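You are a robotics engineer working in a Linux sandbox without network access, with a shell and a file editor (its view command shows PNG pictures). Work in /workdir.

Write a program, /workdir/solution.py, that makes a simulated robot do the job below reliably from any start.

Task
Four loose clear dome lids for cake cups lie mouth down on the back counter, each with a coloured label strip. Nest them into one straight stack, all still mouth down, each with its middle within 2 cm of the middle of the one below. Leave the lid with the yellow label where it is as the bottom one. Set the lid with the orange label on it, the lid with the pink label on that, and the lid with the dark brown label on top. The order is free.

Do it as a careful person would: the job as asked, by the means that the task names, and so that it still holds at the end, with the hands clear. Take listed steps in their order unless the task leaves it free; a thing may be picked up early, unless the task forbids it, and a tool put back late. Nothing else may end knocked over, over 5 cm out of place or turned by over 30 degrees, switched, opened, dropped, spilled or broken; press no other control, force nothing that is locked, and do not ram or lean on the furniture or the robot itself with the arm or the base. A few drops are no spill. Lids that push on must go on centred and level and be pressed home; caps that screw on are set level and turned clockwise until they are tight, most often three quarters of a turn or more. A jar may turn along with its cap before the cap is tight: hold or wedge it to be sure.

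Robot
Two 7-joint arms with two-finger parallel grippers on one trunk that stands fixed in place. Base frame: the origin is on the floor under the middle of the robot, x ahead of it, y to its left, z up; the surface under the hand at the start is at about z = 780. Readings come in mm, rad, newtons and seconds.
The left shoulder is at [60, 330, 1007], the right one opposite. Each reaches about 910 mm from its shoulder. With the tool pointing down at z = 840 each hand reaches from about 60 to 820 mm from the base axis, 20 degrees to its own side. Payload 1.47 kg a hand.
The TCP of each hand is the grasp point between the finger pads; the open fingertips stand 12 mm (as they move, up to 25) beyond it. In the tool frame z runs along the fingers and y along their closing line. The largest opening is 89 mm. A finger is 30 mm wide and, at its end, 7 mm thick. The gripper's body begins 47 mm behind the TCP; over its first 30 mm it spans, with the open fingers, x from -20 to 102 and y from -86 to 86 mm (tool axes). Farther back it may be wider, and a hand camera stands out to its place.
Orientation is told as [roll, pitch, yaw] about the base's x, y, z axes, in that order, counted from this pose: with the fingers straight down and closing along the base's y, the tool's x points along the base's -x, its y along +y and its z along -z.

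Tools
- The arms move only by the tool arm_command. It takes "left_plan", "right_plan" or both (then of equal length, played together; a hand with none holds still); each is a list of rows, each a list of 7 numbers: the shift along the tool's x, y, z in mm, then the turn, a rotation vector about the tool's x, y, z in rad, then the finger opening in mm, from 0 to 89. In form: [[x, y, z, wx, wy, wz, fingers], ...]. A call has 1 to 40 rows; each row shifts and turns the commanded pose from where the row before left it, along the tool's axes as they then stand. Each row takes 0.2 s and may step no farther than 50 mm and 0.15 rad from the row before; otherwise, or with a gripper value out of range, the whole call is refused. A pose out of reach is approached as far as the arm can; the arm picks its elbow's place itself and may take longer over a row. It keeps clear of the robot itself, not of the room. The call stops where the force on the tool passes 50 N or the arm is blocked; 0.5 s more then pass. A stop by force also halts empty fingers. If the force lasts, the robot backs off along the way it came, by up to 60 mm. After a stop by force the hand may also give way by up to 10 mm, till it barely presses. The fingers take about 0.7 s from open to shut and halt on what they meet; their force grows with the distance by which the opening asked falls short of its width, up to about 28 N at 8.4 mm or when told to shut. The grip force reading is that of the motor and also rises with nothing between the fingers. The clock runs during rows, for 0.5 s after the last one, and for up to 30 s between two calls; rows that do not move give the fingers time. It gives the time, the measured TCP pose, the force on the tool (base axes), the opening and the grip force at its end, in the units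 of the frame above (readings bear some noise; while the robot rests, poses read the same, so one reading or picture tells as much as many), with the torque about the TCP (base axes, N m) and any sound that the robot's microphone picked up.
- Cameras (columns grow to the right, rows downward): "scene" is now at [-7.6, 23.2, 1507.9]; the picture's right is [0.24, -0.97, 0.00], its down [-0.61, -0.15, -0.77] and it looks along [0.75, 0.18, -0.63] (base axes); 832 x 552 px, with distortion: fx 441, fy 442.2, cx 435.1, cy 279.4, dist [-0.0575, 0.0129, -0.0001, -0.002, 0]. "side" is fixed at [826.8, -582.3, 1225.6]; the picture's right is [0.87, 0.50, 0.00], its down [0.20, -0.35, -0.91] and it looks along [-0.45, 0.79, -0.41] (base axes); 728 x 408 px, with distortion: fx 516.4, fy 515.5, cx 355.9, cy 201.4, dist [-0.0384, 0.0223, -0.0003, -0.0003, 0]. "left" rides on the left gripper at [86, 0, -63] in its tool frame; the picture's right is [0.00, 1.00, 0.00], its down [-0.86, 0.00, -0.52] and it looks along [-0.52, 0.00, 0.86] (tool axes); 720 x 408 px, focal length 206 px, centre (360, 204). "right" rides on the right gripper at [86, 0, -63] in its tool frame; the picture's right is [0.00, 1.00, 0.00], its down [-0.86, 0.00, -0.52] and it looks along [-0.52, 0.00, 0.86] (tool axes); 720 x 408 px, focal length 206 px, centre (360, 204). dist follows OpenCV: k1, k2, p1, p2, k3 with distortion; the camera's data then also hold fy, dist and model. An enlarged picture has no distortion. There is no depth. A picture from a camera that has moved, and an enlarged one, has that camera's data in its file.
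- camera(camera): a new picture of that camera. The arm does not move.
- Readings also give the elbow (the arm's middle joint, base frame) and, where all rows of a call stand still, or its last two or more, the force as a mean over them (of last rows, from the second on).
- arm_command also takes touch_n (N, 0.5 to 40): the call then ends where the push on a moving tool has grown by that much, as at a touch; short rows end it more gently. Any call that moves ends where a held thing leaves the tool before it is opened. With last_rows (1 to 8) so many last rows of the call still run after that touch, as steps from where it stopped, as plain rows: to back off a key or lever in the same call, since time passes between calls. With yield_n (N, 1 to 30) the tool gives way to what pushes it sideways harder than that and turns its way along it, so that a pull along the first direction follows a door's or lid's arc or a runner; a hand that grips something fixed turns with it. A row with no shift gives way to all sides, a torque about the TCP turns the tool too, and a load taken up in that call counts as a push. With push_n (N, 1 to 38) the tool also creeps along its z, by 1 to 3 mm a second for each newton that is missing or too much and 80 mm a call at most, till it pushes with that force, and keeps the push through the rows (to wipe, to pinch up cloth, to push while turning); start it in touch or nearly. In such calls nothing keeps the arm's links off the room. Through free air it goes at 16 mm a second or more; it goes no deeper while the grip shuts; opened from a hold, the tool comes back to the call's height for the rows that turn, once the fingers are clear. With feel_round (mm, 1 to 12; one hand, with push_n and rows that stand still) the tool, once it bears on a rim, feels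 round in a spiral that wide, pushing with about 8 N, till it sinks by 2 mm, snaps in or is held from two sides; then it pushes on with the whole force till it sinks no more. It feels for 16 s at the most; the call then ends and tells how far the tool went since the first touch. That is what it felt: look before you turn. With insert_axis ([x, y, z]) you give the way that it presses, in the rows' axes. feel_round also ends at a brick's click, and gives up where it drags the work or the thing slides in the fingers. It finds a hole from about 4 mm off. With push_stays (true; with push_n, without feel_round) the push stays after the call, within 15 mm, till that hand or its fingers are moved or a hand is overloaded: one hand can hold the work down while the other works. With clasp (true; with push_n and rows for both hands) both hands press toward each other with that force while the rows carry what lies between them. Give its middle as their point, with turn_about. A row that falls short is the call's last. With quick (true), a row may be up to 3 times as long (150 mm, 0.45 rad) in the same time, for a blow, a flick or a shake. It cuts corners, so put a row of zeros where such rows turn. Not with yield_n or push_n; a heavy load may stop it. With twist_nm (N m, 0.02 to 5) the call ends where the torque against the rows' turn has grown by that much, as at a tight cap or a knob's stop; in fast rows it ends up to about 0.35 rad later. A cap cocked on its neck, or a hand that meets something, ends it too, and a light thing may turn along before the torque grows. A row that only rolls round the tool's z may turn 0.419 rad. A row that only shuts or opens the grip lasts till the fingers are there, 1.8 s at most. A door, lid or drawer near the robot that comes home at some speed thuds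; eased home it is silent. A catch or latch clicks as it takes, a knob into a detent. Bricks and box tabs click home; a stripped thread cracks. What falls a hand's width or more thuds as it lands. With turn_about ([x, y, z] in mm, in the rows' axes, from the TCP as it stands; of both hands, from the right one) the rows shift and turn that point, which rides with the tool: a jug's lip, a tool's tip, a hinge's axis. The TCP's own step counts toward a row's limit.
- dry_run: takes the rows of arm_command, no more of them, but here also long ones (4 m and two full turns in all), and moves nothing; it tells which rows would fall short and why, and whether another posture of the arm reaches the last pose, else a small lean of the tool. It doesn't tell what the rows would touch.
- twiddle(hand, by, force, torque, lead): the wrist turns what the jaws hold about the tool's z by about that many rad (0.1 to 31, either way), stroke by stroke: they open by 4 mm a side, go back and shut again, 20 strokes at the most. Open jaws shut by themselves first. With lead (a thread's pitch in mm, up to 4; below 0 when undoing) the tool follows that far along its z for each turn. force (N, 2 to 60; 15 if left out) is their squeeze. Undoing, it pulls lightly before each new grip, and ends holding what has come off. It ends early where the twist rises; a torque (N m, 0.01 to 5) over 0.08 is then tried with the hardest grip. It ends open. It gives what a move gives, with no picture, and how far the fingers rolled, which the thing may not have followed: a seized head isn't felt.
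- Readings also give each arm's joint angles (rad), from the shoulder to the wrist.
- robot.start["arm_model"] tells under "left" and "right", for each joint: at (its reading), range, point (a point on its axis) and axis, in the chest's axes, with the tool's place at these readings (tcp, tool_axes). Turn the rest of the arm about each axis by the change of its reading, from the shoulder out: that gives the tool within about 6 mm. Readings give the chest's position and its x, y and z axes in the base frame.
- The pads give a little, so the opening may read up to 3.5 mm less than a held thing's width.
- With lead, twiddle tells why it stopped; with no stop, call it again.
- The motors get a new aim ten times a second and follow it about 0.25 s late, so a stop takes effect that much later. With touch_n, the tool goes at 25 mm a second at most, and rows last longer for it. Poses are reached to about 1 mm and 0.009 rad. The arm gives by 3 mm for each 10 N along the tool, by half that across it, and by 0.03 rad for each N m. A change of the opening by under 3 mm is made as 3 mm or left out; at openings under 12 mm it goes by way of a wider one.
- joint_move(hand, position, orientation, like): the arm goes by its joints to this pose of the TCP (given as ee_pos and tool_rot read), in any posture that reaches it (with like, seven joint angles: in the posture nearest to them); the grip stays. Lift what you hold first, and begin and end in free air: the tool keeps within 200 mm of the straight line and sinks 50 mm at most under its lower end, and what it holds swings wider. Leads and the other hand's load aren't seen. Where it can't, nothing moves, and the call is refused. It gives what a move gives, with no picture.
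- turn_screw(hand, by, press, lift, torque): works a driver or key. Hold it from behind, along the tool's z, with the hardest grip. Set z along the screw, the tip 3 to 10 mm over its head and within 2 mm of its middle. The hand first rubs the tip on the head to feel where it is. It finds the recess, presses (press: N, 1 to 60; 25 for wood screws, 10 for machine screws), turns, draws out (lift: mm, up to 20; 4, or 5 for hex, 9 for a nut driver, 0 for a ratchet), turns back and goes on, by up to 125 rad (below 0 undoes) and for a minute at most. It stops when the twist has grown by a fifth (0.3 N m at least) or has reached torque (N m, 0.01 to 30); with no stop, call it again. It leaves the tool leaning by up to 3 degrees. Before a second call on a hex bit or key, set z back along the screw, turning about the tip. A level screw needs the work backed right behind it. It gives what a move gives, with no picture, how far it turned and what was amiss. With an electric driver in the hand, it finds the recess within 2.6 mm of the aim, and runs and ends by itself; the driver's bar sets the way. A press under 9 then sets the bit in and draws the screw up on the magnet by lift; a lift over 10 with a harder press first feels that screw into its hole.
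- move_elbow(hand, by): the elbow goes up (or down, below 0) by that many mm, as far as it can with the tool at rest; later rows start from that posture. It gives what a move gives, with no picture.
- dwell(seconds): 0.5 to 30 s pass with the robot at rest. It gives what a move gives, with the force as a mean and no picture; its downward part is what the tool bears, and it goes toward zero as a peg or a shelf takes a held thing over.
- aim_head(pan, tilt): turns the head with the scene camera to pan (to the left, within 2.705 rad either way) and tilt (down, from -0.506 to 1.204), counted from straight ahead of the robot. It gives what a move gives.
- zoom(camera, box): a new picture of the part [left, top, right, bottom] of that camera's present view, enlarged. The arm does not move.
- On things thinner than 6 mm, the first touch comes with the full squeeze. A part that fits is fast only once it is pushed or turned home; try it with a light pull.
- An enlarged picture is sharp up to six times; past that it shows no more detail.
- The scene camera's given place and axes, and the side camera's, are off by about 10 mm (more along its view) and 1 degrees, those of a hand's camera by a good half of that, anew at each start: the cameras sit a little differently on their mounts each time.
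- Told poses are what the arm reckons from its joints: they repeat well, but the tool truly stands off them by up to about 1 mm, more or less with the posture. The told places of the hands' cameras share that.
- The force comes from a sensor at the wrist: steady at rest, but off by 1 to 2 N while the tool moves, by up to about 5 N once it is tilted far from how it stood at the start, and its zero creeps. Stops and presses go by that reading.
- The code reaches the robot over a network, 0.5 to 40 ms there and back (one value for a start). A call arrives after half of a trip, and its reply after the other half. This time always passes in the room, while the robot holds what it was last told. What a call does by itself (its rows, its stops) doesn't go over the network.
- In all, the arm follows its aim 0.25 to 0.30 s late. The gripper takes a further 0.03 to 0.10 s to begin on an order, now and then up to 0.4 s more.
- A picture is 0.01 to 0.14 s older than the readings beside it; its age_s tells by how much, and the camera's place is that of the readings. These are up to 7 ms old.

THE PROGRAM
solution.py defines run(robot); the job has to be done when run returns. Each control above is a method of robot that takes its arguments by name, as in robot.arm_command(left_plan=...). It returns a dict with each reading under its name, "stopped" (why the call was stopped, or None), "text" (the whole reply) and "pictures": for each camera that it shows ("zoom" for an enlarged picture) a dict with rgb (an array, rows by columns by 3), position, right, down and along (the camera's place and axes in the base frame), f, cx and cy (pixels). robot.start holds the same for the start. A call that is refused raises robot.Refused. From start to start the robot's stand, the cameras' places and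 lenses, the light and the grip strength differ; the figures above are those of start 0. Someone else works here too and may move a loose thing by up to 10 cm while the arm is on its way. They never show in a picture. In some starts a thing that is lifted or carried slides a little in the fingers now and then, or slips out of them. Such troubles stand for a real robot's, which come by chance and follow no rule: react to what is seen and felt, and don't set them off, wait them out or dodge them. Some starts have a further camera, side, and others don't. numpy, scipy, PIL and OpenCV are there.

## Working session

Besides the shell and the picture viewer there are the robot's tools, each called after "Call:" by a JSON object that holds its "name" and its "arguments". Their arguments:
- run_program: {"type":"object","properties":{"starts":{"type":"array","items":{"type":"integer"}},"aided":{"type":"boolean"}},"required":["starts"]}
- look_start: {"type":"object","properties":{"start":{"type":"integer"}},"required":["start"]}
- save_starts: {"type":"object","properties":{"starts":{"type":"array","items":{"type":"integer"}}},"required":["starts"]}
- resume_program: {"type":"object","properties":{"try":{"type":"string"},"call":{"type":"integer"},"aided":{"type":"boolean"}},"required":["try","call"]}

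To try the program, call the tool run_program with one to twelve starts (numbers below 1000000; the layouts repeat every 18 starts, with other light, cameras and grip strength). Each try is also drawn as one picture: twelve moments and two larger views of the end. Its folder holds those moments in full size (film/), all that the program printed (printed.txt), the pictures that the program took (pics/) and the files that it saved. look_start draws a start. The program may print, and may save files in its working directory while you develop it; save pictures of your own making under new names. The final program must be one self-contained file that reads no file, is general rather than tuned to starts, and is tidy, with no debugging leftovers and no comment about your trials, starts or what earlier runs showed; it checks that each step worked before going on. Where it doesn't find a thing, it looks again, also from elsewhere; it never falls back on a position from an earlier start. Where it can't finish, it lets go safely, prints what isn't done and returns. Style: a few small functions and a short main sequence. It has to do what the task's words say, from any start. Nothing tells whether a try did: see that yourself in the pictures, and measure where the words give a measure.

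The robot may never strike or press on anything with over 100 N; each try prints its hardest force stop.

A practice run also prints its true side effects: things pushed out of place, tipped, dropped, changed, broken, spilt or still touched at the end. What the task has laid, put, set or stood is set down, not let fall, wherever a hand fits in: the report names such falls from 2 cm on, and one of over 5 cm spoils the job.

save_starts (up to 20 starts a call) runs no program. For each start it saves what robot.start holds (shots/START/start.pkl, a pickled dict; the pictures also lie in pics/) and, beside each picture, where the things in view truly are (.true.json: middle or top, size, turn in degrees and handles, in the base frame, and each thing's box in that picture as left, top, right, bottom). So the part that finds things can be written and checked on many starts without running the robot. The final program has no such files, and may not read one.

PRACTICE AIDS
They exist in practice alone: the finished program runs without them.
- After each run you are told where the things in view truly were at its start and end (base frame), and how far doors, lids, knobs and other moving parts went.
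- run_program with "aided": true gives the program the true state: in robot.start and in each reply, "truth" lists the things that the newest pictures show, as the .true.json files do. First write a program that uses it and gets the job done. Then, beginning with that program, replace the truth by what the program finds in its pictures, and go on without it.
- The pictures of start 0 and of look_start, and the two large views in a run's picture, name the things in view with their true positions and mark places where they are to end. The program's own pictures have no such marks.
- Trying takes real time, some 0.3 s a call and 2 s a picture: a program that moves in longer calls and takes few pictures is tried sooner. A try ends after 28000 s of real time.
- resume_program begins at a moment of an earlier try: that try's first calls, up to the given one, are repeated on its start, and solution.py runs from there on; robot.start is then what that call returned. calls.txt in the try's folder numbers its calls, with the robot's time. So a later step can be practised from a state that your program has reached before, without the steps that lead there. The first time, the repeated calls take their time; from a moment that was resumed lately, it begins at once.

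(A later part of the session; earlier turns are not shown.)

```bash
cd /workdir && for f in runs/017_start*/log.txt; do echo == $f; cat $f | sed 's/ t0//g; s/shut //'; done; for k in o47 o43 o37 low45; do echo $k $(cat runs/017*/log.txt | grep -c "^$k.*LOST") $(cat runs/017*/log.txt | grep -c "^$k.*SPIKE"); done
```

```text
== runs/017_start1/log.txt
o47 op50.8 gf9.4 Fz3.5  | op50.5 gf8.5 | gf9.0 dz1 | gf8.8 dz1 | gf9.2 dz1 | gf8.7 dz1 y-85.0
low45 op51.3 gf17.2 Fz8.7  | op49.6 gf12.3 | gf11.8 dz3 | gf11.9 dz2 | gf11.9 dz3 | gf11.9 dz3 y-84.0
o43 op49.6 gf17.5 Fz5.7  | op49.3 gf14.8 | gf14.8 dz2 | gf14.2 dz1 | gf14.8 dz2 | gf14.8 dz1 y-85.0
o37 op48.7 gf27.7 Fz7.0  | op48.1 gf27.2 | gf27.0 dz1 | gf0.0 dz44 LOST 3.4 y-79.0
o47 op50.5 gf9.8 Fz7.2  | op49.9 gf8.6 | gf8.8 dz1 | gf0.1 dz42 t1 LOST 3.5 y-116.0
o37 op49.3 gf27.9 Fz3.5  | op47.3 gf26.7 | gf26.4 dz1 | gf26.1 dz1 | gf26.4 dz0 | gf26.8 dz1 y-114.0
low45 op48.7 gf12.5 Fz5.3  | op48.7 gf11.5 | gf11.2 dz2 | gf0.1 dz40 t3 LOST 3.9 y-125.0
o43 op49.9 gf17.1 Fz5.7  | op49.6 gf14.7 | gf15.0 dz1 | gf14.9 dz1 | gf15.3 dz1 | gf14.6 dz1 y-125.0
o43 op50.8 gf18.5 Fz5.1  | op49.6 gf14.2 | gf15.6 dz1 | gf16.1 dz1 t1 | gf15.2 dz1 | gf16.7 dz1 y-126.0
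o37 op51.3 gf26.8 Fz4.2 SPIKE | op50.5 gf4.7 | gf27.0 dz2 | gf27.1 dz1 | gf0.0 dz44 LOST 4.6 y-114.0
o47 op49.9 gf8.5 Fz0.2  | op49.9 gf8.1 | gf7.8 dz0 t1 | gf8.0 dz-0 t1 | gf7.3 dz0 | gf7.3 dz-0 t1 y-113.0
low45 op49.3 gf12.1 Fz3.2  | op48.7 gf11.1 | gf11.7 dz1 t1 | gf11.1 dz1 t1 | gf11.7 dz1 t1 | gf11.5 dz2 t1 y-112.0
o47 op49.6 gf8.4 Fz2.7  | op46.4 gf0.0 LOST 1.0 y-111.0
o37 op55.7 gf0.6 Fz-0.4 SPIKE | op46.4 gf25.2 | gf27.1 dz1 | gf24.4 dz2 | gf23.8 dz1 | gf24.0 dz1 y-110.0
low45 op48.4 gf11.6 Fz5.8  | op48.4 gf10.2 | gf10.7 dz2 t1 | gf10.9 dz2 | gf10.7 dz2 | gf10.6 dz2 t1 y-110.0
o43 op48.7 gf17.7 Fz6.8  | op47.6 gf13.3 | gf13.4 dz1 t1 | gf0.0 dz44 LOST 3.8 y-99.0
== runs/017_start10/log.txt
o43 op49.8 gf16.2 Fz5.0  | op48.3 gf16.4 | gf16.0 dz1 t1 | gf16.2 dz2 | gf16.4 dz1 | gf16.9 dz2 t1 y-84.0
o37 op50.2 gf27.2 Fz6.5  | op47.9 gf25.8 | gf25.3 dz1 t1 | gf25.6 dz1 t1 | gf0.1 dz43 LOST 4.9 y-61.0
low45 op51.7 gf15.5 Fz7.9  | op48.6 gf13.1 | gf13.2 dz2 | gf13.6 dz2 | gf13.1 dz2 | gf13.6 dz1 y-63.0
o47 op49.8 gf10.4 Fz7.1  | op49.8 gf9.6 | gf10.0 dz-0 t1 | gf9.6 dz0 t1 | gf0.0 dz42 t2 LOST 5.1 y-50.0
o37 op50.2 gf27.2 Fz7.2  | op47.9 gf25.3 | gf25.7 dz1 | gf26.0 dz1 | gf25.6 dz2 | gf25.3 dz2 y-49.0
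o43 op50.5 gf20.4 Fz6.9  | op48.3 gf16.3 | gf16.4 dz1 t1 | gf0.0 dz44 LOST 4.2 y-42.0
o47 op49.8 gf11.4 Fz7.0  | op49.0 gf8.3 | gf8.3 dz2 | gf8.3 dz1 | gf9.1 dz1 | gf7.9 dz2 y-41.0
low45 op49.0 gf23.8 Fz9.5  | op48.3 gf12.8 | gf13.0 dz3 t1 | gf12.7 dz3 t1 | gf12.1 dz3 t1 | gf12.3 dz3 y-40.0
low45 op49.0 gf18.5 Fz10.1  | op47.9 gf12.5 | gf12.2 dz3 | gf12.0 dz3 | gf11.7 dz4 | gf11.8 dz3 y-39.0
o43 op48.3 gf16.1 Fz6.5  | op47.1 gf14.6 | gf0.3 dz2 LOST 2.5 y-38.0
o37 op47.9 gf27.8 Fz8.2  | op47.5 gf25.6 | gf24.9 dz1 | gf24.3 dz2 | gf24.4 dz1 t1 | gf24.2 dz2 y-33.0
o47 op49.0 gf12.0 Fz7.4  | op49.0 gf8.0 | gf7.9 dz1 | gf0.1 dz44 LOST 3.3 y-37.0
low45 op49.8 gf22.0 Fz9.1  | op47.5 gf12.0 | gf10.8 dz3 | gf10.6 dz3 | gf10.1 dz4 | gf10.6 dz3 y-36.0
o37 op47.1 gf27.1 Fz6.5  | op47.1 gf25.9 | gf26.1 dz2 t1 | gf7.4 dz2 | gf25.8 dz2 t1 | gf26.4 dz2 y-36.0
o43 op48.6 gf16.5 Fz7.9  | op47.1 gf16.1 | gf19.2 dz2 | gf13.4 dz2 | gf13.8 dz2 | gf13.2 dz2 y-36.0
o47 op49.0 gf9.7 Fz7.5  | op48.6 gf5.4 | gf5.8 dz1 | gf6.0 dz2 | gf5.3 dz2 | gf5.8 dz1 y-35.0
== runs/017_start14/log.txt
low45 op50.8 gf16.1 Fz8.2  | op50.0 gf11.4 | gf11.7 dz3 | gf11.8 dz3 | gf11.2 dz3 | gf11.3 dz4 t1 y-91.0
o47 op51.2 gf11.2 Fz5.7  | op50.8 gf8.2 | gf7.9 dz1 | gf8.2 dz2 | gf8.3 dz1 | gf8.4 dz1 y-91.0
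o43 op49.6 gf17.0 Fz7.1  | op49.1 gf15.7 | gf15.4 dz1 t1 | gf14.9 dz2 t1 | gf15.2 dz1 t1 | gf15.1 dz2 t1 y-90.0
o37 op48.4 gf27.2 Fz8.0  | op48.0 gf26.8 | gf26.6 dz2 t1 | gf26.3 dz2 | gf26.6 dz2 | gf26.5 dz3 y-90.0
low45 op50.4 gf14.4 Fz10.9  | op50.0 gf11.1 | gf11.7 dz3 | gf10.8 dz3 | gf11.3 dz4 | gf11.1 dz3 y-89.0
o37 op48.9 gf27.3 Fz8.2  | op48.0 gf27.8 | gf27.6 dz2 t1 | gf27.9 dz2 t1 | gf27.6 dz2 t1 | gf27.8 dz1 t1 y-90.0
o43 op49.6 gf18.0 Fz8.4  | op49.1 gf15.9 | gf16.3 dz1 | gf0.1 dz42 LOST 3.4 y-75.0
o47 op55.2 gf19.2 Fz3.6  | op46.8 gf0.3 LOST 1.4 y-75.0
o43 op48.4 gf15.7 Fz5.8  | op47.6 gf11.8 | gf11.6 dz1 t1 | gf11.9 dz1 | gf11.9 dz1 t1 | gf12.0 dz1 y-70.0
o47 op51.2 gf10.9 Fz5.1  | op49.6 gf7.0 | gf6.3 dz1 | gf8.5 dz1 | gf5.8 dz1 | gf5.9 dz0 y-69.0
o37 op48.0 gf27.5 Fz5.6  | op46.8 gf25.1 | gf25.1 dz0 t1 | gf24.6 dz1 | gf25.3 dz1 | gf24.5 dz1 t1 y-69.0
low45 op49.6 gf13.3 Fz8.0  | op48.9 gf9.2 | gf1.1 dz2 | gf8.8 dz2 | gf8.5 dz3 | gf9.1 dz2 y-69.0
low45 op50.0 gf13.6 Fz8.7  | op49.1 gf10.2 | gf9.6 dz1 t1 | gf10.3 dz1 t1 | gf10.0 dz2 | gf9.6 dz2 y-69.0
o37 op47.2 gf24.4 Fz6.9  | op46.8 gf23.4 | gf23.4 dz1 t1 | gf22.8 dz1 | gf22.8 dz1 | gf23.2 dz1 y-68.0
o47 op50.4 gf8.8 Fz5.3  | op51.9 gf12.6 | gf5.6 dz1 | gf9.2 dz1 | gf5.4 dz1 | gf5.3 dz1 y-70.0
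o43 op49.1 gf15.9 Fz6.6  | op48.0 gf12.3 | gf12.9 dz0 | gf13.0 dz1 | gf11.5 dz2 | gf11.6 dz1 y-71.0
== runs/017_start3/log.txt
o47 op51.1 gf9.4 Fz3.0  | op50.4 gf8.7 | gf8.5 dz2 t1 | gf8.3 dz2 t1 | gf8.1 dz2 t1 | gf8.8 dz3 t1 y-91.0
low45 op50.0 gf14.8 Fz5.9  | op49.6 gf13.6 | gf14.4 dz3 t1 | gf14.1 dz3 | gf13.8 dz3 | gf13.5 dz4 y-91.0
o43 op49.6 gf16.7 Fz3.0  | op49.2 gf17.2 | gf17.0 dz2 | gf17.0 dz3 | gf16.7 dz3 | gf16.4 dz3 y-90.0
o37 op49.6 gf26.8 Fz4.7  | op48.4 gf27.8 | gf28.1 dz2 t1 | gf28.4 dz3 t1 | gf27.6 dz2 t1 | gf28.2 dz2 t1 y-90.0
o43 op50.0 gf19.8 Fz4.9  | op49.6 gf14.3 | gf15.4 dz2 | gf15.5 dz3 | gf0.0 dz45 LOST 6.0 y-80.0
o37 op49.2 gf27.5 Fz5.1  | op47.6 gf25.7 | gf25.5 dz2 | gf25.2 dz3 | gf25.1 dz3 | gf24.2 dz3 y-76.0
low45 op55.5 gf25.4 Fz4.2  | op55.5 gf25.9 | gf25.5 dz3 t1 | gf25.4 dz2 | gf25.2 dz2 t1 | gf0.0 dz28 LOST 6.0 y-75.0
o47 op49.6 gf9.8 Fz2.9  | op49.6 gf8.7 | gf8.4 dz1 | gf0.0 dz46 LOST 3.6 y-69.0
o47 op49.6 gf7.7 Fz3.0  | op49.2 gf8.3 | gf7.2 dz1 | gf7.0 dz2 | gf7.6 dz2 | gf7.5 dz1 t1 y-69.0
low45 op48.8 gf10.4 Fz5.0  | op48.8 gf10.1 | gf9.7 dz2 | gf0.1 dz45 LOST 3.8 y-82.0
o43 op49.2 gf14.9 Fz5.2  | op48.8 gf14.5 | gf15.2 dz3 t1 | gf15.1 dz3 | gf15.1 dz3 t1 | gf14.9 dz3 t1 y-81.0
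o37 op48.4 gf27.5 Fz5.3  | op47.6 gf26.3 | gf26.0 dz3 | gf25.7 dz3 | gf26.2 dz3 | gf26.3 dz2 y-81.0
o43 op49.6 gf15.2 Fz4.6  | op48.8 gf15.0 | gf14.6 dz3 t1 | gf14.8 dz2 | gf15.0 dz2 | gf14.2 dz3 y-79.0
o47 op50.4 gf9.1 Fz3.6  | op50.0 gf7.1 | gf7.5 dz2 | gf7.4 dz2 t1 | gf7.2 dz2 | gf7.6 dz2 y-78.0
low45 op49.2 gf13.8 Fz6.6  | op55.5 gf27.9 | gf28.5 dz2 | gf28.3 dz3 | gf28.1 dz3 | gf27.7 dz3 y-74.0
o37 op46.8 gf25.8 Fz2.8  | op46.4 gf23.7 | gf26.6 dz3 | gf26.8 dz3 t1 | gf26.4 dz3 | gf27.2 dz3 y-72.0
== runs/017_start4/log.txt
o47 op50.5 gf8.4 Fz1.9  | op50.5 gf7.1 | gf6.7 dz1 | gf7.5 dz1 | gf7.1 dz1 | gf7.6 dz2 y-85.0
o43 op49.6 gf16.0 Fz5.6  | op48.7 gf12.6 | gf12.5 dz1 t1 | gf12.3 dz2 t1 | gf12.7 dz2 | gf12.7 dz1 t1 y-79.0
low45 op49.9 gf14.3 Fz7.7  | op49.3 gf10.3 | gf0.6 dz3 t1 | gf9.3 dz3 t1 | gf9.8 dz3 t1 | gf9.3 dz3 t1 y-78.0
o37 op47.1 gf27.5 Fz5.6  | op46.8 gf23.9 | gf25.2 dz2 | gf24.9 dz2 t1 | gf24.4 dz2 | gf24.6 dz2 y-76.0
o47 op49.9 gf8.7 Fz3.2  | op55.2 gf18.3 | gf18.6 dz0 | gf18.5 dz0 | gf18.5 dz1 t1 | gf18.7 dz1 y-73.0
low45 op50.5 gf12.3 Fz5.9  | op48.7 gf9.1 | gf0.1 dz41 t6 LOST 2.0 y-72.0
o43 op49.6 gf16.0 Fz4.1  | op49.3 gf14.8 | gf14.9 dz1 t1 | gf14.0 dz1 | gf13.7 dz2 | gf13.5 dz2 y-85.0
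o37 op48.7 gf27.5 Fz6.2  | op48.0 gf26.1 | gf26.1 dz2 | gf25.8 dz2 | gf26.3 dz1 | gf26.0 dz2 y-85.0
o47 op50.8 gf11.9 Fz4.2  | op50.5 gf9.9 | gf8.7 dz1 | gf9.0 dz1 t1 | gf9.3 dz1 t1 | gf0.0 dz10 LOST 6.5 y-81.0
o37 op48.0 gf26.9 Fz7.5  | op47.7 gf24.3 | gf24.6 dz2 t1 | gf24.3 dz2 t1 | gf23.8 dz1 t1 | gf24.0 dz2 t1 y-80.0
o43 op49.9 gf18.2 Fz4.6  | op48.7 gf12.6 | gf16.0 dz2 | gf11.9 dz2 | gf0.0 dz44 LOST 4.5 y-72.0
low45 op49.6 gf12.7 Fz7.9  | op55.2 gf27.7 | gf28.1 dz2 t1 | gf0.1 dz44 LOST 4.7 y-73.0
o47 op49.9 gf8.9 Fz3.5  | op54.9 gf19.3 | gf7.2 dz1 | gf4.7 dz1 | gf4.9 dz1 | gf5.2 dz1 y-73.0
o37 op45.9 gf25.2 Fz5.9  | op45.9 gf21.7 | gf22.3 dz2 | gf21.3 dz2 | gf22.1 dz2 | gf22.7 dz3 y-72.0
low45 op49.6 gf13.1 Fz7.2  | op48.7 gf9.1 | gf0.0 dz46 LOST 2.2 y-71.0
o43 op48.4 gf15.5 Fz6.1  | op47.7 gf11.8 | gf12.0 dz1 t1 | gf11.8 dz1 t1 | gf11.7 dz2 t1 | gf11.8 dz1 t1 y-71.0
== runs/017_start5/log.txt
o43 op49.1 gf15.9 Fz5.0  | op48.0 gf16.1 | gf16.5 dz1 | gf15.5 dz2 | gf0.0 dz43 LOST 5.8 y-100.0
low45 op49.9 gf13.2 Fz7.3  | op48.4 gf12.0 | gf11.8 dz3 | gf11.4 dz3 | gf0.1 dz44 LOST 5.3 y-110.0
o47 op48.4 gf7.2 Fz5.3  | op48.4 gf6.4 | gf6.5 dz1 | gf7.2 dz1 | gf7.0 dz1 t1 | gf6.7 dz1 y-111.0
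o37 op46.4 gf25.1 Fz4.4  | op46.4 gf23.6 | gf1.3 dz1 t1 | gf22.9 dz1 t1 | gf22.2 dz1 t1 | gf22.8 dz2 t1 y-110.0
low45 op49.1 gf11.3 Fz5.9  | op47.6 gf8.9 | gf9.3 dz2 | gf9.6 dz2 | gf0.0 dz44 LOST 5.0 y-103.0
o47 op51.1 gf12.4 Fz3.2 SPIKE | op48.8 gf7.3 | gf7.3 dz1 t1 | gf7.5 dz1 | gf6.9 dz1 | gf7.0 dz1 y-103.0
o37 op46.4 gf23.5 Fz4.7  | op46.4 gf22.4 | gf27.3 dz1 | gf23.4 dz2 | gf23.4 dz2 | gf23.3 dz2 y-107.0
o43 op45.6 gf10.7 Fz3.7  | op53.8 gf27.7 | gf28.3 dz1 t1 | gf27.7 dz1 t2 | gf27.6 dz0 t1 | gf28.2 dz1 t1 y-109.0
o43 op46.0 gf11.7 Fz6.7  | op46.0 gf11.0 | gf10.6 dz1 t1 | gf10.9 dz1 | gf0.2 dz45 LOST 5.1 y-93.0
o47 op49.1 gf9.2 Fz5.3  | op48.8 gf9.1 | gf8.6 dz1 | gf9.2 dz1 | gf8.2 dz1 | gf9.2 dz1 y-93.0
o37 op47.2 gf24.8 Fz5.2  | op46.8 gf23.0 | gf24.2 dz2 | gf23.1 dz2 | gf22.4 dz2 | gf21.9 dz2 y-93.0
low45 op50.7 gf13.6 Fz8.0  | op48.0 gf11.0 | gf11.2 dz3 | gf11.1 dz3 | gf10.9 dz3 t1 | gf11.1 dz3 y-93.0
o47 op48.8 gf7.8 Fz3.7  | op49.1 gf8.5 | gf8.4 dz1 t1 | gf8.1 dz1 t1 | gf8.4 dz1 t1 | gf8.7 dz1 t1 y-94.0
o43 op49.1 gf16.7 Fz3.8  | op47.6 gf15.2 | gf14.9 dz2 | gf14.6 dz2 | gf14.7 dz1 | gf15.3 dz1 t1 y-95.0
low45 op48.0 gf11.7 Fz7.8  | op48.0 gf11.0 | gf11.7 dz2 | gf0.1 dz44 LOST 3.7 y-112.0
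o37 op46.0 gf21.9 Fz2.6  | op45.2 gf25.6 | gf25.4 dz1 t1 | gf25.2 dz1 t1 | gf25.6 dz1 | gf25.0 dz1 y-112.0
o47 7 1
o43 8 0
o37 3 2
low45 9 0
```

```bash
cd /workdir && cat dev/main.py
```

```text
"""Nest four clear dome lids into one stack.

A lid is located by fitting the outline of its label strip to a picture. It is wider than the
jaws, so it is held by the low round boss on its top. Lengths are in mm, in the base frame.
"""
from collections import namedtuple

import cv2
import numpy as np
from scipy import ndimage, optimize
from scipy.spatial.transform import Rotation

ORDER = ("yellow", "orange", "pink", "brown")  # bottom to top
# Per label: hue range (degrees, 0 is red, 90 yellow), least strength, brightness range.
LABEL_TONES = {"yellow": ((72, 105), 0.17, (-2.0, 1.0)), "orange": ((25, 75), 0.40, (-0.7, 1.0)),
               "pink": ((-40, 7), 0.085, (-0.9, 1.0)), "brown": ((8, 32), 0.20, (-2.0, -0.25))}
# The label's course down the dome, as (distance from the lid's axis, height over its rim).
LABEL_COURSE = np.array([(21.0, 37.0), (28.5, 37.0), (35.8, 29.5), (42.9, 21.7), (47.0, 13.3),
                         (50.0, 2.2), (55.8, 0.3)])
LABEL_HALF_WIDTH = 7.1
LID_HEIGHT = 37.0
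BOSS_HEIGHT = 4.0
NEST_STEP = 13.5  # a nested lid stands this much above the one below it
SQUEEZE = np.array([1.02, 0.9, 1.0])  # how a lid gives between the fingers
COUNTER = np.array([570.0, 0.0, 780.0])  # the middle of the top in front of the robot

OPEN, FEEL, GRIP = 78.0, 40.0, 51.0  # finger openings
TOOL_DOWN = np.diag([-1.0, 1.0, -1.0])
FOLDED = [0.7, -0.7, -0.7, 2.4, -0.45, 1.35, -2.9]  # joint angles for waiting at the side
LEANING = [0.8, 0.45, -0.4, 1.8, 0.2, 1.0, -2.7]  # and for reaching far over the counter
TRAVEL_Z, HIGH_Z = 900.0, 950.0
CLOSE_BOX, WIDE_BOX = [180, 75, 540, 279], [0, 0, 720, 408]  # parts of a hand camera's view

Lid = namedtuple("Lid", "pos yaw match")  # pos: the middle of its rim


class Setback(Exception):
    """A step did not work out."""


# ---------------------------------------------------------------- seeing

def camera_axes(picture):
    return np.array([picture["right"], picture["down"], picture["along"]])


def project(picture, points):
    local = (points - picture["position"]) @ camera_axes(picture).T
    return picture["f"] * local[..., :2] / local[..., 2:] + [picture["cx"] - 0.5, picture["cy"] - 0.5]


def sight_line(picture, pixel):
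    """The way from the camera to a pixel, scaled to a depth of 1."""
    x, y = (np.asarray(pixel) + 0.5 - [picture["cx"], picture["cy"]]) / picture["f"]
    return np.array([x, y, 1.0]) @ camera_axes(picture)


def tones(picture):
    """Hue, colour strength and brightness, all relative to the pale counter."""
    rgb = cv2.GaussianBlur(picture["rgb"].astype(np.float32), (0, 0), 1.0) + 8
    grey = rgb.mean(axis=2)
    counter = np.median(rgb[grey >= np.median(grey)], axis=0)
    red, green, blue = np.moveaxis(np.log(rgb / counter), 2, 0)
    return np.degrees(np.arctan2(green - blue, red - green)), np.hypot(green - blue, red - green), red


def label_blobs(picture, colour):
    """The patches of a label's colour that have mostly bare counter around them."""
    hue, strength, bright = tones(picture)
    (hue_from, hue_to), least, (darkest, lightest) = LABEL_TONES[colour]
    mask = (hue > hue_from) & (hue < hue_to) & (strength > least) & (bright > darkest) & (bright < lightest)
    mask = ndimage.binary_fill_holes(ndimage.binary_closing(mask, np.ones((3, 3))))
    index = ndimage.label(ndimage.binary_opening(mask, np.ones((3, 3))))[0]
    bare = (strength < 0.15) & (bright > -0.8)
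    for i in np.flatnonzero(np.bincount(index.ravel()) > 40)[1:]:
        blob = index == i
        distance = cv2.distanceTransform((~blob).astype(np.uint8), cv2.DIST_L2, 5)
        if bare[(distance > 3) & (distance < 8)].mean() > 0.6:
            yield blob


def label_points(pose, along, across, shape):
    """Points of the label of a lid at (x, y, z, yaw); at yaw 0 the label faces the robot."""
    radius, height = (np.interp(along, range(len(LABEL_COURSE)), v) for v in LABEL_COURSE.T)
    cos, sin = np.cos(pose[3]), np.sin(pose[3])
    side = LABEL_HALF_WIDTH * np.asarray(across)
    return np.stack([-cos * radius - sin * side, -sin * radius + cos * side, height], -1) * shape + pose[:3]


def overlap(picture, blob, pose, shape):
    """How well the label at this pose covers the blob, from 0 to 1."""
    drawn = np.zeros(blob.shape, np.uint8)
    for i in range(len(LABEL_COURSE) - 1):
        corners = project(picture, label_points(pose, [i, i, i + 1, i + 1], [-1, 1, 1, -1], shape))
        cv2.fillConvexPoly(drawn, np.round(corners * 16).astype(np.int32), 1, shift=4)
    return np.sum(blob & (drawn > 0)) / np.sum(blob | (drawn > 0))


def fit_label(picture, blob, middle, rim_z, shape):
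    """The lid whose label best matches a blob that lies about the point middle."""
    outside, inside = (cv2.distanceTransform(m.astype(np.uint8), cv2.DIST_L2, 5) for m in (~blob, blob))
    edge_distance = np.where(blob, 0.5 - inside, outside - 0.5)
    last = len(LABEL_COURSE) - 1
    along = np.r_[np.tile(np.linspace(0.2, last - 0.2, 20), 2), [0] * 7, [last] * 7]
    across = np.r_[[-1] * 20, [1] * 20, np.tile(np.linspace(-0.7, 0.7, 7), 2)]

    def misfit(pose):
        pixels = project(picture, label_points(pose, along, across, shape))
        gaps = ndimage.map_coordinates(edge_distance, pixels.T[::-1], order=1, mode="nearest")
        return np.r_[gaps, [0.1 * (pose[2] - rim_z)] * 9]

    guesses = [[middle[0] + 38 * np.cos(yaw), middle[1] + 38 * np.sin(yaw), rim_z, yaw]
               for yaw in np.arange(-np.pi, np.pi, np.pi / 6)]
    poses = [optimize.least_squares(misfit, guess, loss="soft_l1", x_scale=[1, 1, 1, 0.03], max_nfev=40).x
             for guess in guesses]
    lids = [Lid(pose[:3], pose[3], overlap(picture, blob, pose, shape)) for pose in poses]
    return max(lids, key=lambda lid: lid.match - 0.003 * abs(lid.pos[2] - rim_z))


def find_lid(picture, colour, near, radius, shape=1.0):
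    """The lid with this label within radius of near and at about its height, or None."""
    lids = []
    for blob in label_blobs(picture, colour):
        line = sight_line(picture, np.argwhere(blob).mean(axis=0)[::-1])
        depth = (near[2] + 0.6 * LID_HEIGHT - picture["position"][2]) / line[2]
        middle = picture["position"] + depth * line
        area = blob.sum() * (depth / picture["f"]) ** 2
        if depth > 0 and 200 < area < 1700 and apart(middle, near) < radius + 50:
            lids.append(fit_label(picture, blob, middle, near[2], shape))
    lids = [lid for lid in lids if lid.match > 0.7 and apart(lid.pos, near) < radius]
    return max(lids, key=lambda lid: lid.match, default=None)


def fingertip_pixels(picture):
    """The middles of the dark fingertips that stand up from the picture's lower edge."""
    _, strength, bright = tones(picture)
    dark = ndimage.binary_opening((bright < -0.75) & (strength < 0.2), np.ones((9, 9)))
    index = ndimage.label(dark)[0]
    tips = []
    for i in set(index[-1]) - {0}:
        rows, columns = np.nonzero(index == i)
        tips.append((columns[rows < rows.min() + 10].mean(), rows.min() - 0.5))
    return sorted(tips)


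def apart(a, b):
    """The distance between two places, seen from above."""
    return np.hypot(a[0] - b[0], a[1] - b[1])


# ---------------------------------------------------------------- moving

def finger_length(opening):
    """How far the fingertips stand beyond the TCP; they swing forward as they close."""
    return np.sqrt(55.0 ** 2 - (opening / 2 - 9.0) ** 2) - 29.5


class Hand:
    """One arm with its fingers pointing straight down."""

    def __init__(self, robot, name):
        self.robot, self.name = robot, name
        self.side = 1 if name == "left" else -1
        self.shoulder = (60, 330 * self.side)
        self.reply = robot.start
        self.opening = OPEN
        self.camera_error = None

    def read(self, what):
        return np.array(self.reply[f"{self.name}_{what}"], float)

    @property
    def pos(self):
        return self.read("ee_pos")

    @property
    def axes(self):
        return Rotation.from_euler("xyz", self.read("tool_rot")).as_matrix() @ TOOL_DOWN

    def play(self, rows, **options):
        """Run these rows and tell whether they were stopped."""
        for first in range(0, len(rows), 40):
            self.reply = self.robot.arm_command(**{f"{self.name}_plan": rows[first:first + 40]}, **options)
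            if self.reply["stopped"]:
                return True
        return False

    def rows_to(self, target, step):
        shift = np.asarray(target, float) - self.pos
        turn = Rotation.from_matrix(self.axes.T @ TOOL_DOWN).as_rotvec()
        count = int(max(np.linalg.norm(shift) / step, np.linalg.norm(turn) / 0.12)) + 1
        frames = [self.axes @ Rotation.from_rotvec(turn * i / count).as_matrix() for i in range(count)]
        return [np.r_[shift @ frame / count, turn / count, self.opening].tolist() for frame in frames]

    def move(self, target, step=40.0):
        stopped = self.play(self.rows_to(target, step))
        if stopped or np.linalg.norm(self.pos - target) > 5:
            raise Setback(f"the {self.name} hand's move ended early: {self.reply['stopped']}")

    def move_z(self, z, step=20.0):
        self.move([*self.pos[:2], z], step)

    def lower_to_touch(self, z):
        """Go down slowly, no farther than z, and tell whether something was touched."""
        return self.play(self.rows_to([*self.pos[:2], z], 1.5), touch_n=2.0)

    def set_fingers(self, opening):
        self.opening = opening
        self.play([[0, 0, 0, 0, 0, 0, opening]])

    def swing(self, place, posture):
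        """Go to a place in the air, in a chosen posture of the arm."""
        if np.linalg.norm(self.pos - place) < 5:
            return
        if self.pos[2] < HIGH_Z - 5:
            self.move_z(HIGH_Z)
        try:
            self.reply = self.robot.joint_move(hand=self.name, position=place, orientation=[0, 0, 0], like=posture)
        except self.robot.Refused:
            self.move(place)

    def park(self):
        self.swing([380, 400 * self.side, 1000], FOLDED)

    def enter(self):
        self.swing([530, 100 * self.side, HIGH_Z], LEANING)

    def picture(self, box):
        picture = self.robot.zoom(camera=self.name, box=box)["pictures"]["zoom"]
        if self.camera_error is not None:
            picture["position"] = picture["position"] + self.axes @ self.camera_error
        return picture

    def calibrate(self):
        """Find where the hand camera truly sits from where it sees the fingertips."""
        for x, y in ((480, 130), (450, 230), (500, 30), (420, 130)):
            if self.camera_error is not None:
                return
            self.move([x, y * self.side, TRAVEL_Z])
            picture = self.picture([250, 160, 470, 285])
            tips = fingertip_pixels(picture)
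            if len(tips) == 2 and abs(tips[0][1] - tips[1][1]) < 18:
                opening = self.read("opening")
                lines = np.array([sight_line(picture, tip) for tip in tips])
                depth = (opening + 8.0) / np.linalg.norm(lines[1] - lines[0])
                seen = picture["position"] + depth * lines.mean(axis=0)
                error = [15.0, 0.0, finger_length(opening) - 1.0] - (seen - self.pos) @ self.axes
                if np.linalg.norm(error) < 30:
                    self.camera_error = error
        raise Setback(f"the {self.name} camera does not show the fingertips clearly")


# ---------------------------------------------------------------- the job

def rim_height(level):
    return COUNTER[2] + level * NEST_STEP


def overviews(robot, hands):
    """Pictures of the counter: from the head, then from each hand in several places."""
    for hand in hands:
        hand.park()
    robot.aim_head(pan=0.0, tilt=0.88)
    head = robot.start["pictures"]["scene"]
    size = np.array(head["rgb"].shape[1::-1])
    half = size * min(0.58 * head["f"] / size[0], 0.5)
    yield robot.zoom(camera="scene", box=np.r_[size / 2 - half, size / 2 + half].astype(int).tolist())["pictures"]["zoom"]
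    for hand in hands:
        hand.enter()
        for x, y in ((480, 100), (640, 100), (520, 300)):
            hand.move([x, y * hand.side, HIGH_Z])
            yield hand.picture(WIDE_BOX)
        hand.park()


def search(robot, hands, colour, level):
    """Roughly where a lid is."""
    for picture in overviews(robot, hands):
        lid = find_lid(picture, colour, np.r_[COUNTER[:2], rim_height(level)], 450)
        if lid:
            return np.r_[lid.pos[:2], rim_height(level)]
    raise Setback(f"the {colour} lid is nowhere to be seen")


def centre_over(hand, colour, place, stand_off, boxes, step=40.0):
    """Bring the TCP to stand_off from a lid, following the lid until it is seen to be there."""
    for _ in range(5):
        hand.move(place + stand_off, step)
        lid = next(filter(None, (find_lid(hand.picture(box), colour, place, 160) for box in boxes)), None)
        if lid is None:
            raise Setback(f"the {colour} lid is not where it was")
        if apart(lid.pos, place) < 20:
            return lid.pos
        place = np.r_[lid.pos[:2], place[2]]
    raise Setback(f"the {colour} lid is not seen in one place")


def feel_rim_height(hand, lid):
    """Touch the top of a lid and tell from that how high its rim is."""
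    offset = LID_HEIGHT + finger_length(FEEL)
    hand.move(lid + [0, 0, offset + 10])
    hand.set_fingers(FEEL)
    touched = hand.lower_to_touch(lid[2] + offset - 12)
    rim_z = hand.pos[2] - offset
    hand.move_z(hand.pos[2] + 3)
    hand.set_fingers(OPEN)
    if not touched:
        raise Setback("no lid is felt under the fingers")
    return rim_z


GRIP_OFFSET = np.array([0, 0, LID_HEIGHT - BOSS_HEIGHT + finger_length(54)])


def check_hold(hand, colour):
    """The way from the held lid's middle to the TCP."""
    expected = hand.pos - GRIP_OFFSET
    lid = find_lid(hand.picture(CLOSE_BOX), colour, expected, 20, SQUEEZE)
    if lid is None or abs(lid.pos[2] - expected[2]) > 7:
        raise Setback(f"the {colour} lid is not firmly in the fingers")
    return hand.pos - np.r_[lid.pos[:2], expected[2]]


def pick(hand, colour, lid):
    hand.move(lid + GRIP_OFFSET, 5)
    hand.set_fingers(GRIP)
    hand.move_z(hand.pos[2] + 15, 8)
    check_hold(hand, colour)


def set_on(hand, level, stack):
    """Carry the held lid to the stack and lower it onto its seat."""
    clear = np.array([0, 0, LID_HEIGHT + 8])
    beside = [0, np.copysign(115, hand.pos[1] - stack[1]), 0]
    hand.move_z(stack[2] + clear[2] + GRIP_OFFSET[2], 15)
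    side_box = (CLOSE_BOX - np.sign(beside[1]) * np.array([135, 0, 135, 0])).astype(int).tolist()
    seen = centre_over(hand, ORDER[level - 1], stack, GRIP_OFFSET + clear + beside, [side_box, WIDE_BOX], 25)
    stack[:2] = seen[:2]
    target = stack + check_hold(hand, ORDER[level])
    hand.move(target + clear, 20)
    hand.move(target + [0, 0, NEST_STEP + 14], 8)
    hand.lower_to_touch(target[2] + NEST_STEP + 7)
    hand.set_fingers(OPEN)


def put_back(hand, lid):
    if hand.opening == GRIP:
        if hand.read("opening") > GRIP + 1:
            hand.move([*lid[:2], hand.pos[2]], 25)
            hand.move(lid + GRIP_OFFSET + [0, 0, 8], 10)
            hand.lower_to_touch(lid[2] + GRIP_OFFSET[2] - 5)
        hand.set_fingers(OPEN)


def nest(robot, hands, level, stack):
    colour = ORDER[level]
    hover = np.array([0, 0, LID_HEIGHT + 45])
    lid = search(robot, hands, colour, 0)
    hand = min(hands, key=lambda h: max(apart(h.shoulder, lid), apart(h.shoulder, stack)))
    for other in hands:
        if other is not hand:
            other.park()
    hand.enter()
    hand.calibrate()
    hand.move([*lid[:2], TRAVEL_Z])
    if apart(lid, stack) < 130:
        lid[2] = rim_height(level)
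    lid = centre_over(hand, colour, lid, hover, [CLOSE_BOX, WIDE_BOX])
    lid[2] = feel_rim_height(hand, lid)
    if np.linalg.norm(lid - stack - [0, 0, NEST_STEP]) > 8:
        try:
            pick(hand, colour, lid)
            set_on(hand, level, stack)
        except Setback:
            put_back(hand, lid)
            raise
        lid = centre_over(hand, colour, stack + [0, 0, NEST_STEP], hover, [CLOSE_BOX, WIDE_BOX], 10)
        if np.linalg.norm(lid - stack - [0, 0, NEST_STEP]) > 10:
            raise Setback(f"the {colour} lid is not nested")
        lid[2] = stack[2] + NEST_STEP
    return lid


def run(robot):
    hands = [Hand(robot, "left"), Hand(robot, "right")]
    stack = search(robot, hands, ORDER[0], 0)
    level, setbacks = 1, 0
    while level < len(ORDER) and setbacks < 3:
        try:
            stack = nest(robot, hands, level, stack)
            level += 1
        except Setback as setback:
            print(setback)
            setbacks += 1
    for hand in hands:
        hand.park()
```

```bash
cd /workdir && cat dev/log.py && echo ------- && cat dev/t9.py && echo ------- && cat dev/t10.py && echo ---- && cat dev/dbg.py && ls runs | tail -40
```

```text
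# ---- development logging
_run, _find = run, find_lid
_NAMES = dict(yellow='confetti', orange='carrot', pink='straw', brown='smores')
_T = {}
class _Proxy:
    def __init__(s, robot): s._r = robot; s.start = robot.start; s.Refused = robot.Refused; s.n = 0; s.note(robot.start)
    def note(s, r):
        ch = []
        for o in r.get('truth', []):
            for c, n in _NAMES.items():
                if n in o['name']:
                    v = (o['centre'][0], o['centre'][1], o['centre'][2] - 18, o['yaw'] + 90, o['tilt'])
                    if c not in _T or max(abs(np.array(v) - _T[c])) > 1.5: ch.append(f'{c}:{tuple(int(k) for k in v)}'); _T[c] = v
                    _T[c + '_now'] = v
        return ' '.join(ch)
    def __getattr__(s, name):
        f = getattr(s._r, name)
        def call(**kw):
            r = f(**kw); s.n += 1
            ch = s.note(r)
            h = 'left' if 'left_plan' in kw else 'right' if 'right_plan' in kw else kw.get('hand')
            if h and name != 'dry_run':
                st = (r['stopped'] or '').replace('the force on the tool changed by as much as was asked', 'TOUCH').replace("; the commanded pose now lies on the row's line, as far along as the tool got", '')
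                snd = [l for l in r['text'].split('\n') if 'sound' in l or 'heard' in l]
                print(f"{s.n} t{r['time']} {name[:5]} {h[0]} {r[h+'_ee_pos']} op{r[h+'_opening']} gf{r[h+'_grip_force']} Fz{r[h+'_ft_force'][2]} J{[round(j,1) for j in r[h+'_joint angles'][:3]]} {st} {snd or ''} {ch}")
            else: print(s.n, name, kw.get('camera', ''), ch)
            return r
        return call
def find_lid(picture, colour, *a, **k):
    import time
    t0 = time.process_time()
    lid = _find(picture, colour, *a, **k)
    t = _T.get(colour + '_now')
    if lid is None: print('   FIND', colour, None, t)
    else: print('   FIND', colour, lid.pos.round(1), 'yaw', round(np.degrees(lid.yaw)), 'm', round(lid.match, 2), '' if t is None else f'ERR {(lid.pos - t[:3]).round(1)}', round(time.process_time() - t0, 2))
    _SAVE.append(dict(pic={k: v for k, v in picture.items()}, colour=colour, args=[np.array(x) for x in a], truth=t, got=None if lid is None else tuple(lid)))
    if _CHEAT and t is not None and apart(t, a[0]) < a[1] and (lid is None or apart(lid.pos, t) > (20 if a[1] > 400 else 5)):
        px = project(picture, np.array(t[:3]) + [-35, 0, 25])
        if 0 < px[0] < picture['rgb'].shape[1] and 0 < px[1] < picture['rgb'].shape[0]:
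            print('   CHEAT'); return Lid(np.array(t[:3], float), 0, 1)
    return lid
_CHEAT = True
_SAVE = []
_cal = Hand.calibrate
def _calibrate(self):
    _cal(self); print('   CAL', self.name, self.camera_error.round(1))
Hand.calibrate = _calibrate
def run(robot):
    import pickle
    import contextlib
    try:
        with open('log.txt', 'w') as f, contextlib.redirect_stdout(f):
            try: _run(_Proxy(robot))
            except Exception:
                import traceback; traceback.print_exc(file=f); raise
    finally: pickle.dump(_SAVE, open('finds.pkl', 'wb'))
    print(''.join(l[:200] for l in open('log.txt') if not l[0].isdigit() and not l.startswith('   ')))
-------


import pickle
NAMES = dict(yellow='confetti', orange='carrot', pink='straw', brown='smores')
K = {}
def upd(r):
    for o in r.get('truth', []):
        for c, n in NAMES.items():
            if n in o['name']: K[c] = o
def state(hand, c):
    upd(hand.reply); return np.array(K[c]['centre'], float) - [0, 0, 18], K[c]['tilt']
def show(hand, tag, c):
    p, t = state(hand, c); y, _ = state(hand, 'yellow')
    print(f"  {tag}: rel{p - y} t{t} yaw{K[c]['yaw']+90} ft{K[c]['foot_top_z']} Y{y[:2]} yy{K['yellow']['yaw']+90} F{hand.read('ft_force')} {(hand.reply['stopped'] or '')[25:70]}")
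def stick(p, u):
    return np.asarray(p) + np.r_[u[:2] * (15 * abs(u[0]) + 7 * abs(u[1])), finger_length(0)]
def run(robot):
    hand, other = Hand(robot, 'left'), Hand(robot, 'right'); upd(robot.start)
    other.park(); hand.enter(); hand.calibrate()
    rng = np.random.default_rng(int(abs(robot.start['left_ee_pos'][0]) * 10))
    views = []
    level, drops = 1, 0
    try:
      while level < 4 and drops < 7:
        c = ORDER[level]; drops += 1
        p, t = state(hand, c); p[2] = 780
        hand.opening = OPEN
        hand.move([*p[:2], 900])
        try:
            p[2] = feel_rim_height(hand, p); pick(hand, c, p)
        except Setback as e:
            print('pick failed', e); hand.set_fingers(OPEN); hand.move_z(900); continue
        y, _ = state(hand, 'yellow'); y[2] = rim_height(level - 1)
        a = rng.uniform(0, 6.28); off = rng.choice([7, 10, 14, 18, 24, 32, 45, 60, 80])
        hand.move_z(y[2] + 45 + GRIP_OFFSET[2])
        hand.move([y[0] + off * np.cos(a), y[1] + off * np.sin(a), hand.pos[2]])
        hand.set_fingers(OPEN); hand.move_z(930)
        print('== level', level, 'off', off, 'dir', round(np.degrees(a))); show(hand, 'dropped', c)
        for k in range(4):
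            p, t = state(hand, c); y, _ = state(hand, 'yellow')
            pics = []
            for dy in (-45, 45):
                hand.opening = OPEN
                hand.move([p[0], p[1] + dy, rim_height(level) + 95]); pics.append(hand.picture([135, 50, 585, 305]))
            views.append(dict(pics=pics, colour=c, level=level, truth=dict(K)))
            d = apart(p, y)
            if t <= 2: break
            u = np.r_[(p - y)[:2] / d, 0]; th = np.radians(t); up = np.array([0, 0, 1.0])
            axis = np.sin(th) * u + np.cos(th) * up; down = np.cos(th) * u - np.sin(th) * up
            rimc = p + [0, 0, 18.5] - 18.5 * axis
            hand.move_z(930); hand.set_fingers(0)
            if d < 19:
                a0 = stick(rimc - 48 * down + [0, 0, 7], -u); a1 = stick(np.r_[y[:2], rim_height(level) + 3.5] - 49 * u, -u)
                hand.move([*a0[:2], 930]); hand.move(a0 + [0, 0, 10], 20); hand.move(a0, 5)
                hand.play(hand.rows_to(a1, 1.5), touch_n=2.0); show(hand, 'tap', c)
            else:
                edge = rimc - 62 * down; edge[2] = rim_height(level - 1) + 39
                a0 = stick(edge, -u); a1 = a0 + u * (115 - d)
                hand.move([*a0[:2], 930]); hand.move(a0 + [0, 0, 10], 20); hand.move(a0, 5)
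                hand.play(hand.rows_to(a1, 5), touch_n=3.0); show(hand, 'push', c)
            hand.move_z(930); show(hand, 'after', c)
        p, t = state(hand, c); y, _ = state(hand, 'yellow')
        if t > 2: break
        if apart(p, y) < 10: level += 1
    except Setback as e: print('SETBACK', e)
    finally: pickle.dump(views, open('views.pkl', 'wb'))
-------


K = {}
def upd(r):
    for o in r.get('truth', []):
        if 'carrot' in o['name']: K['c'] = o
def run(robot):
    hand = Hand(robot, 'left'); upd(robot.start)
    hand.enter()
    def P(): upd(hand.reply); return np.array(K['c']['centre'], float) - [0, 0, 18]
    home = P(); hand.move([*home[:2], 880])
    z = feel_rim_height(hand, home)
    home[1] += 25
    kinds = dict(o47=(32.5, 47, 54, 78), o43=(32.5, 43, 54, 78), o37=(32.5, 37, 54, 78), low45=(31, 45, 54, 78))
    names = list(kinds); rng = np.random.default_rng(int(abs(robot.start['left_ee_pos'][0]) * 10))
    res = []
    for rep in range(4):
        for n in rng.permutation(names):
            h, order, w, op = kinds[n]
            p = P()
            if K['c']['tilt'] > 2: print('tilted'); return
            hand.opening = op
            hand.play(hand.rows_to([*p[:2], 850], 40))
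            zz = z + h + finger_length(w)
            hand.play(hand.rows_to([*p[:2], zz], 8))
            hand.set_fingers(order)
            s = f"{n} shut op{hand.read('opening')} gf{hand.read('grip_force')} Fz{hand.read('ft_force')[2]} {'SPIKE' if hand.reply['stopped'] else ''}"
            if hand.reply['stopped']: hand.set_fingers(order)
            t0 = hand.reply['time']
            lost = hand.play(hand.rows_to([*p[:2], zz + 15], 8))
            s += f" | op{hand.read('opening')} gf{hand.read('grip_force')}"
            for d in ([0, 0, 45], [0, 110, 45], [0, 0, 45], [0, 0, 10]):
                if lost or hand.read('grip_force') < 0.6: lost = True; break
                lost = hand.play(hand.rows_to([home[0] + d[0], home[1] + d[1], zz + d[2]], 25))
                s += f" | gf{hand.read('grip_force')} dz{(hand.pos[2] - P()[2] - (zz - z)):.0f} t{K['c']['tilt']}"
            if lost: s += f" LOST {hand.reply['time'] - t0:.1f}"
            else: hand.play(hand.rows_to([*home[:2], zz + 4], 5))
            s += f" y{K['c']['yaw']}"
            hand.set_fingers(op); hand.play(hand.rows_to([*hand.pos[:2], 850], 30))
            res.append(s)
    open('log.txt', 'w').write('\n'.join(res) + '\n')
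----
import sys, pickle, numpy as np, cv2
sys.path.insert(0,'dev')
import main as M
from PIL import Image
def dbg(e, out):
    pic=e['pic']; rgb=pic['rgb'].copy()
    hue,st,br=M.tones(pic)
    (h0,h1),least,(d,l)=M.LABEL_TONES[e['colour']]
    mask=(hue>h0)&(hue<h1)&(st>least)&(br>d)&(br<l)
    v=rgb.copy(); v[mask]=(0,255,0)
    for b in M.label_blobs(pic,e['colour']): v[b]=(0,0,255)
    Image.fromarray(np.vstack([rgb,v])).save(out)
if __name__=='__main__':
    F=pickle.load(open(sys.argv[1],'rb'))
    for i,e in enumerate(F): print(i,e['colour'],e['pic']['rgb'].shape, e['got'] is not None, e['truth'])
    dbg(F[int(sys.argv[2])],'/tmp/dbg.png')
009_start0
010_start0
011_start0
011_start1
011_start2
011_start3
012_start10
012_start11
012_start12
012_start13
012_start14
012_start15
012_start4
012_start5
012_start6
012_start7
012_start8
012_start9
013_start0
014_start0
014_start4
014_start6
015_start0
015_start4
015_start6
015_start7
016_start0
016_start1
016_start10
016_start3
016_start4
016_start5
016_start6
016_start9
017_start1
017_start10
017_start14
017_start3
017_start4
017_start5
```

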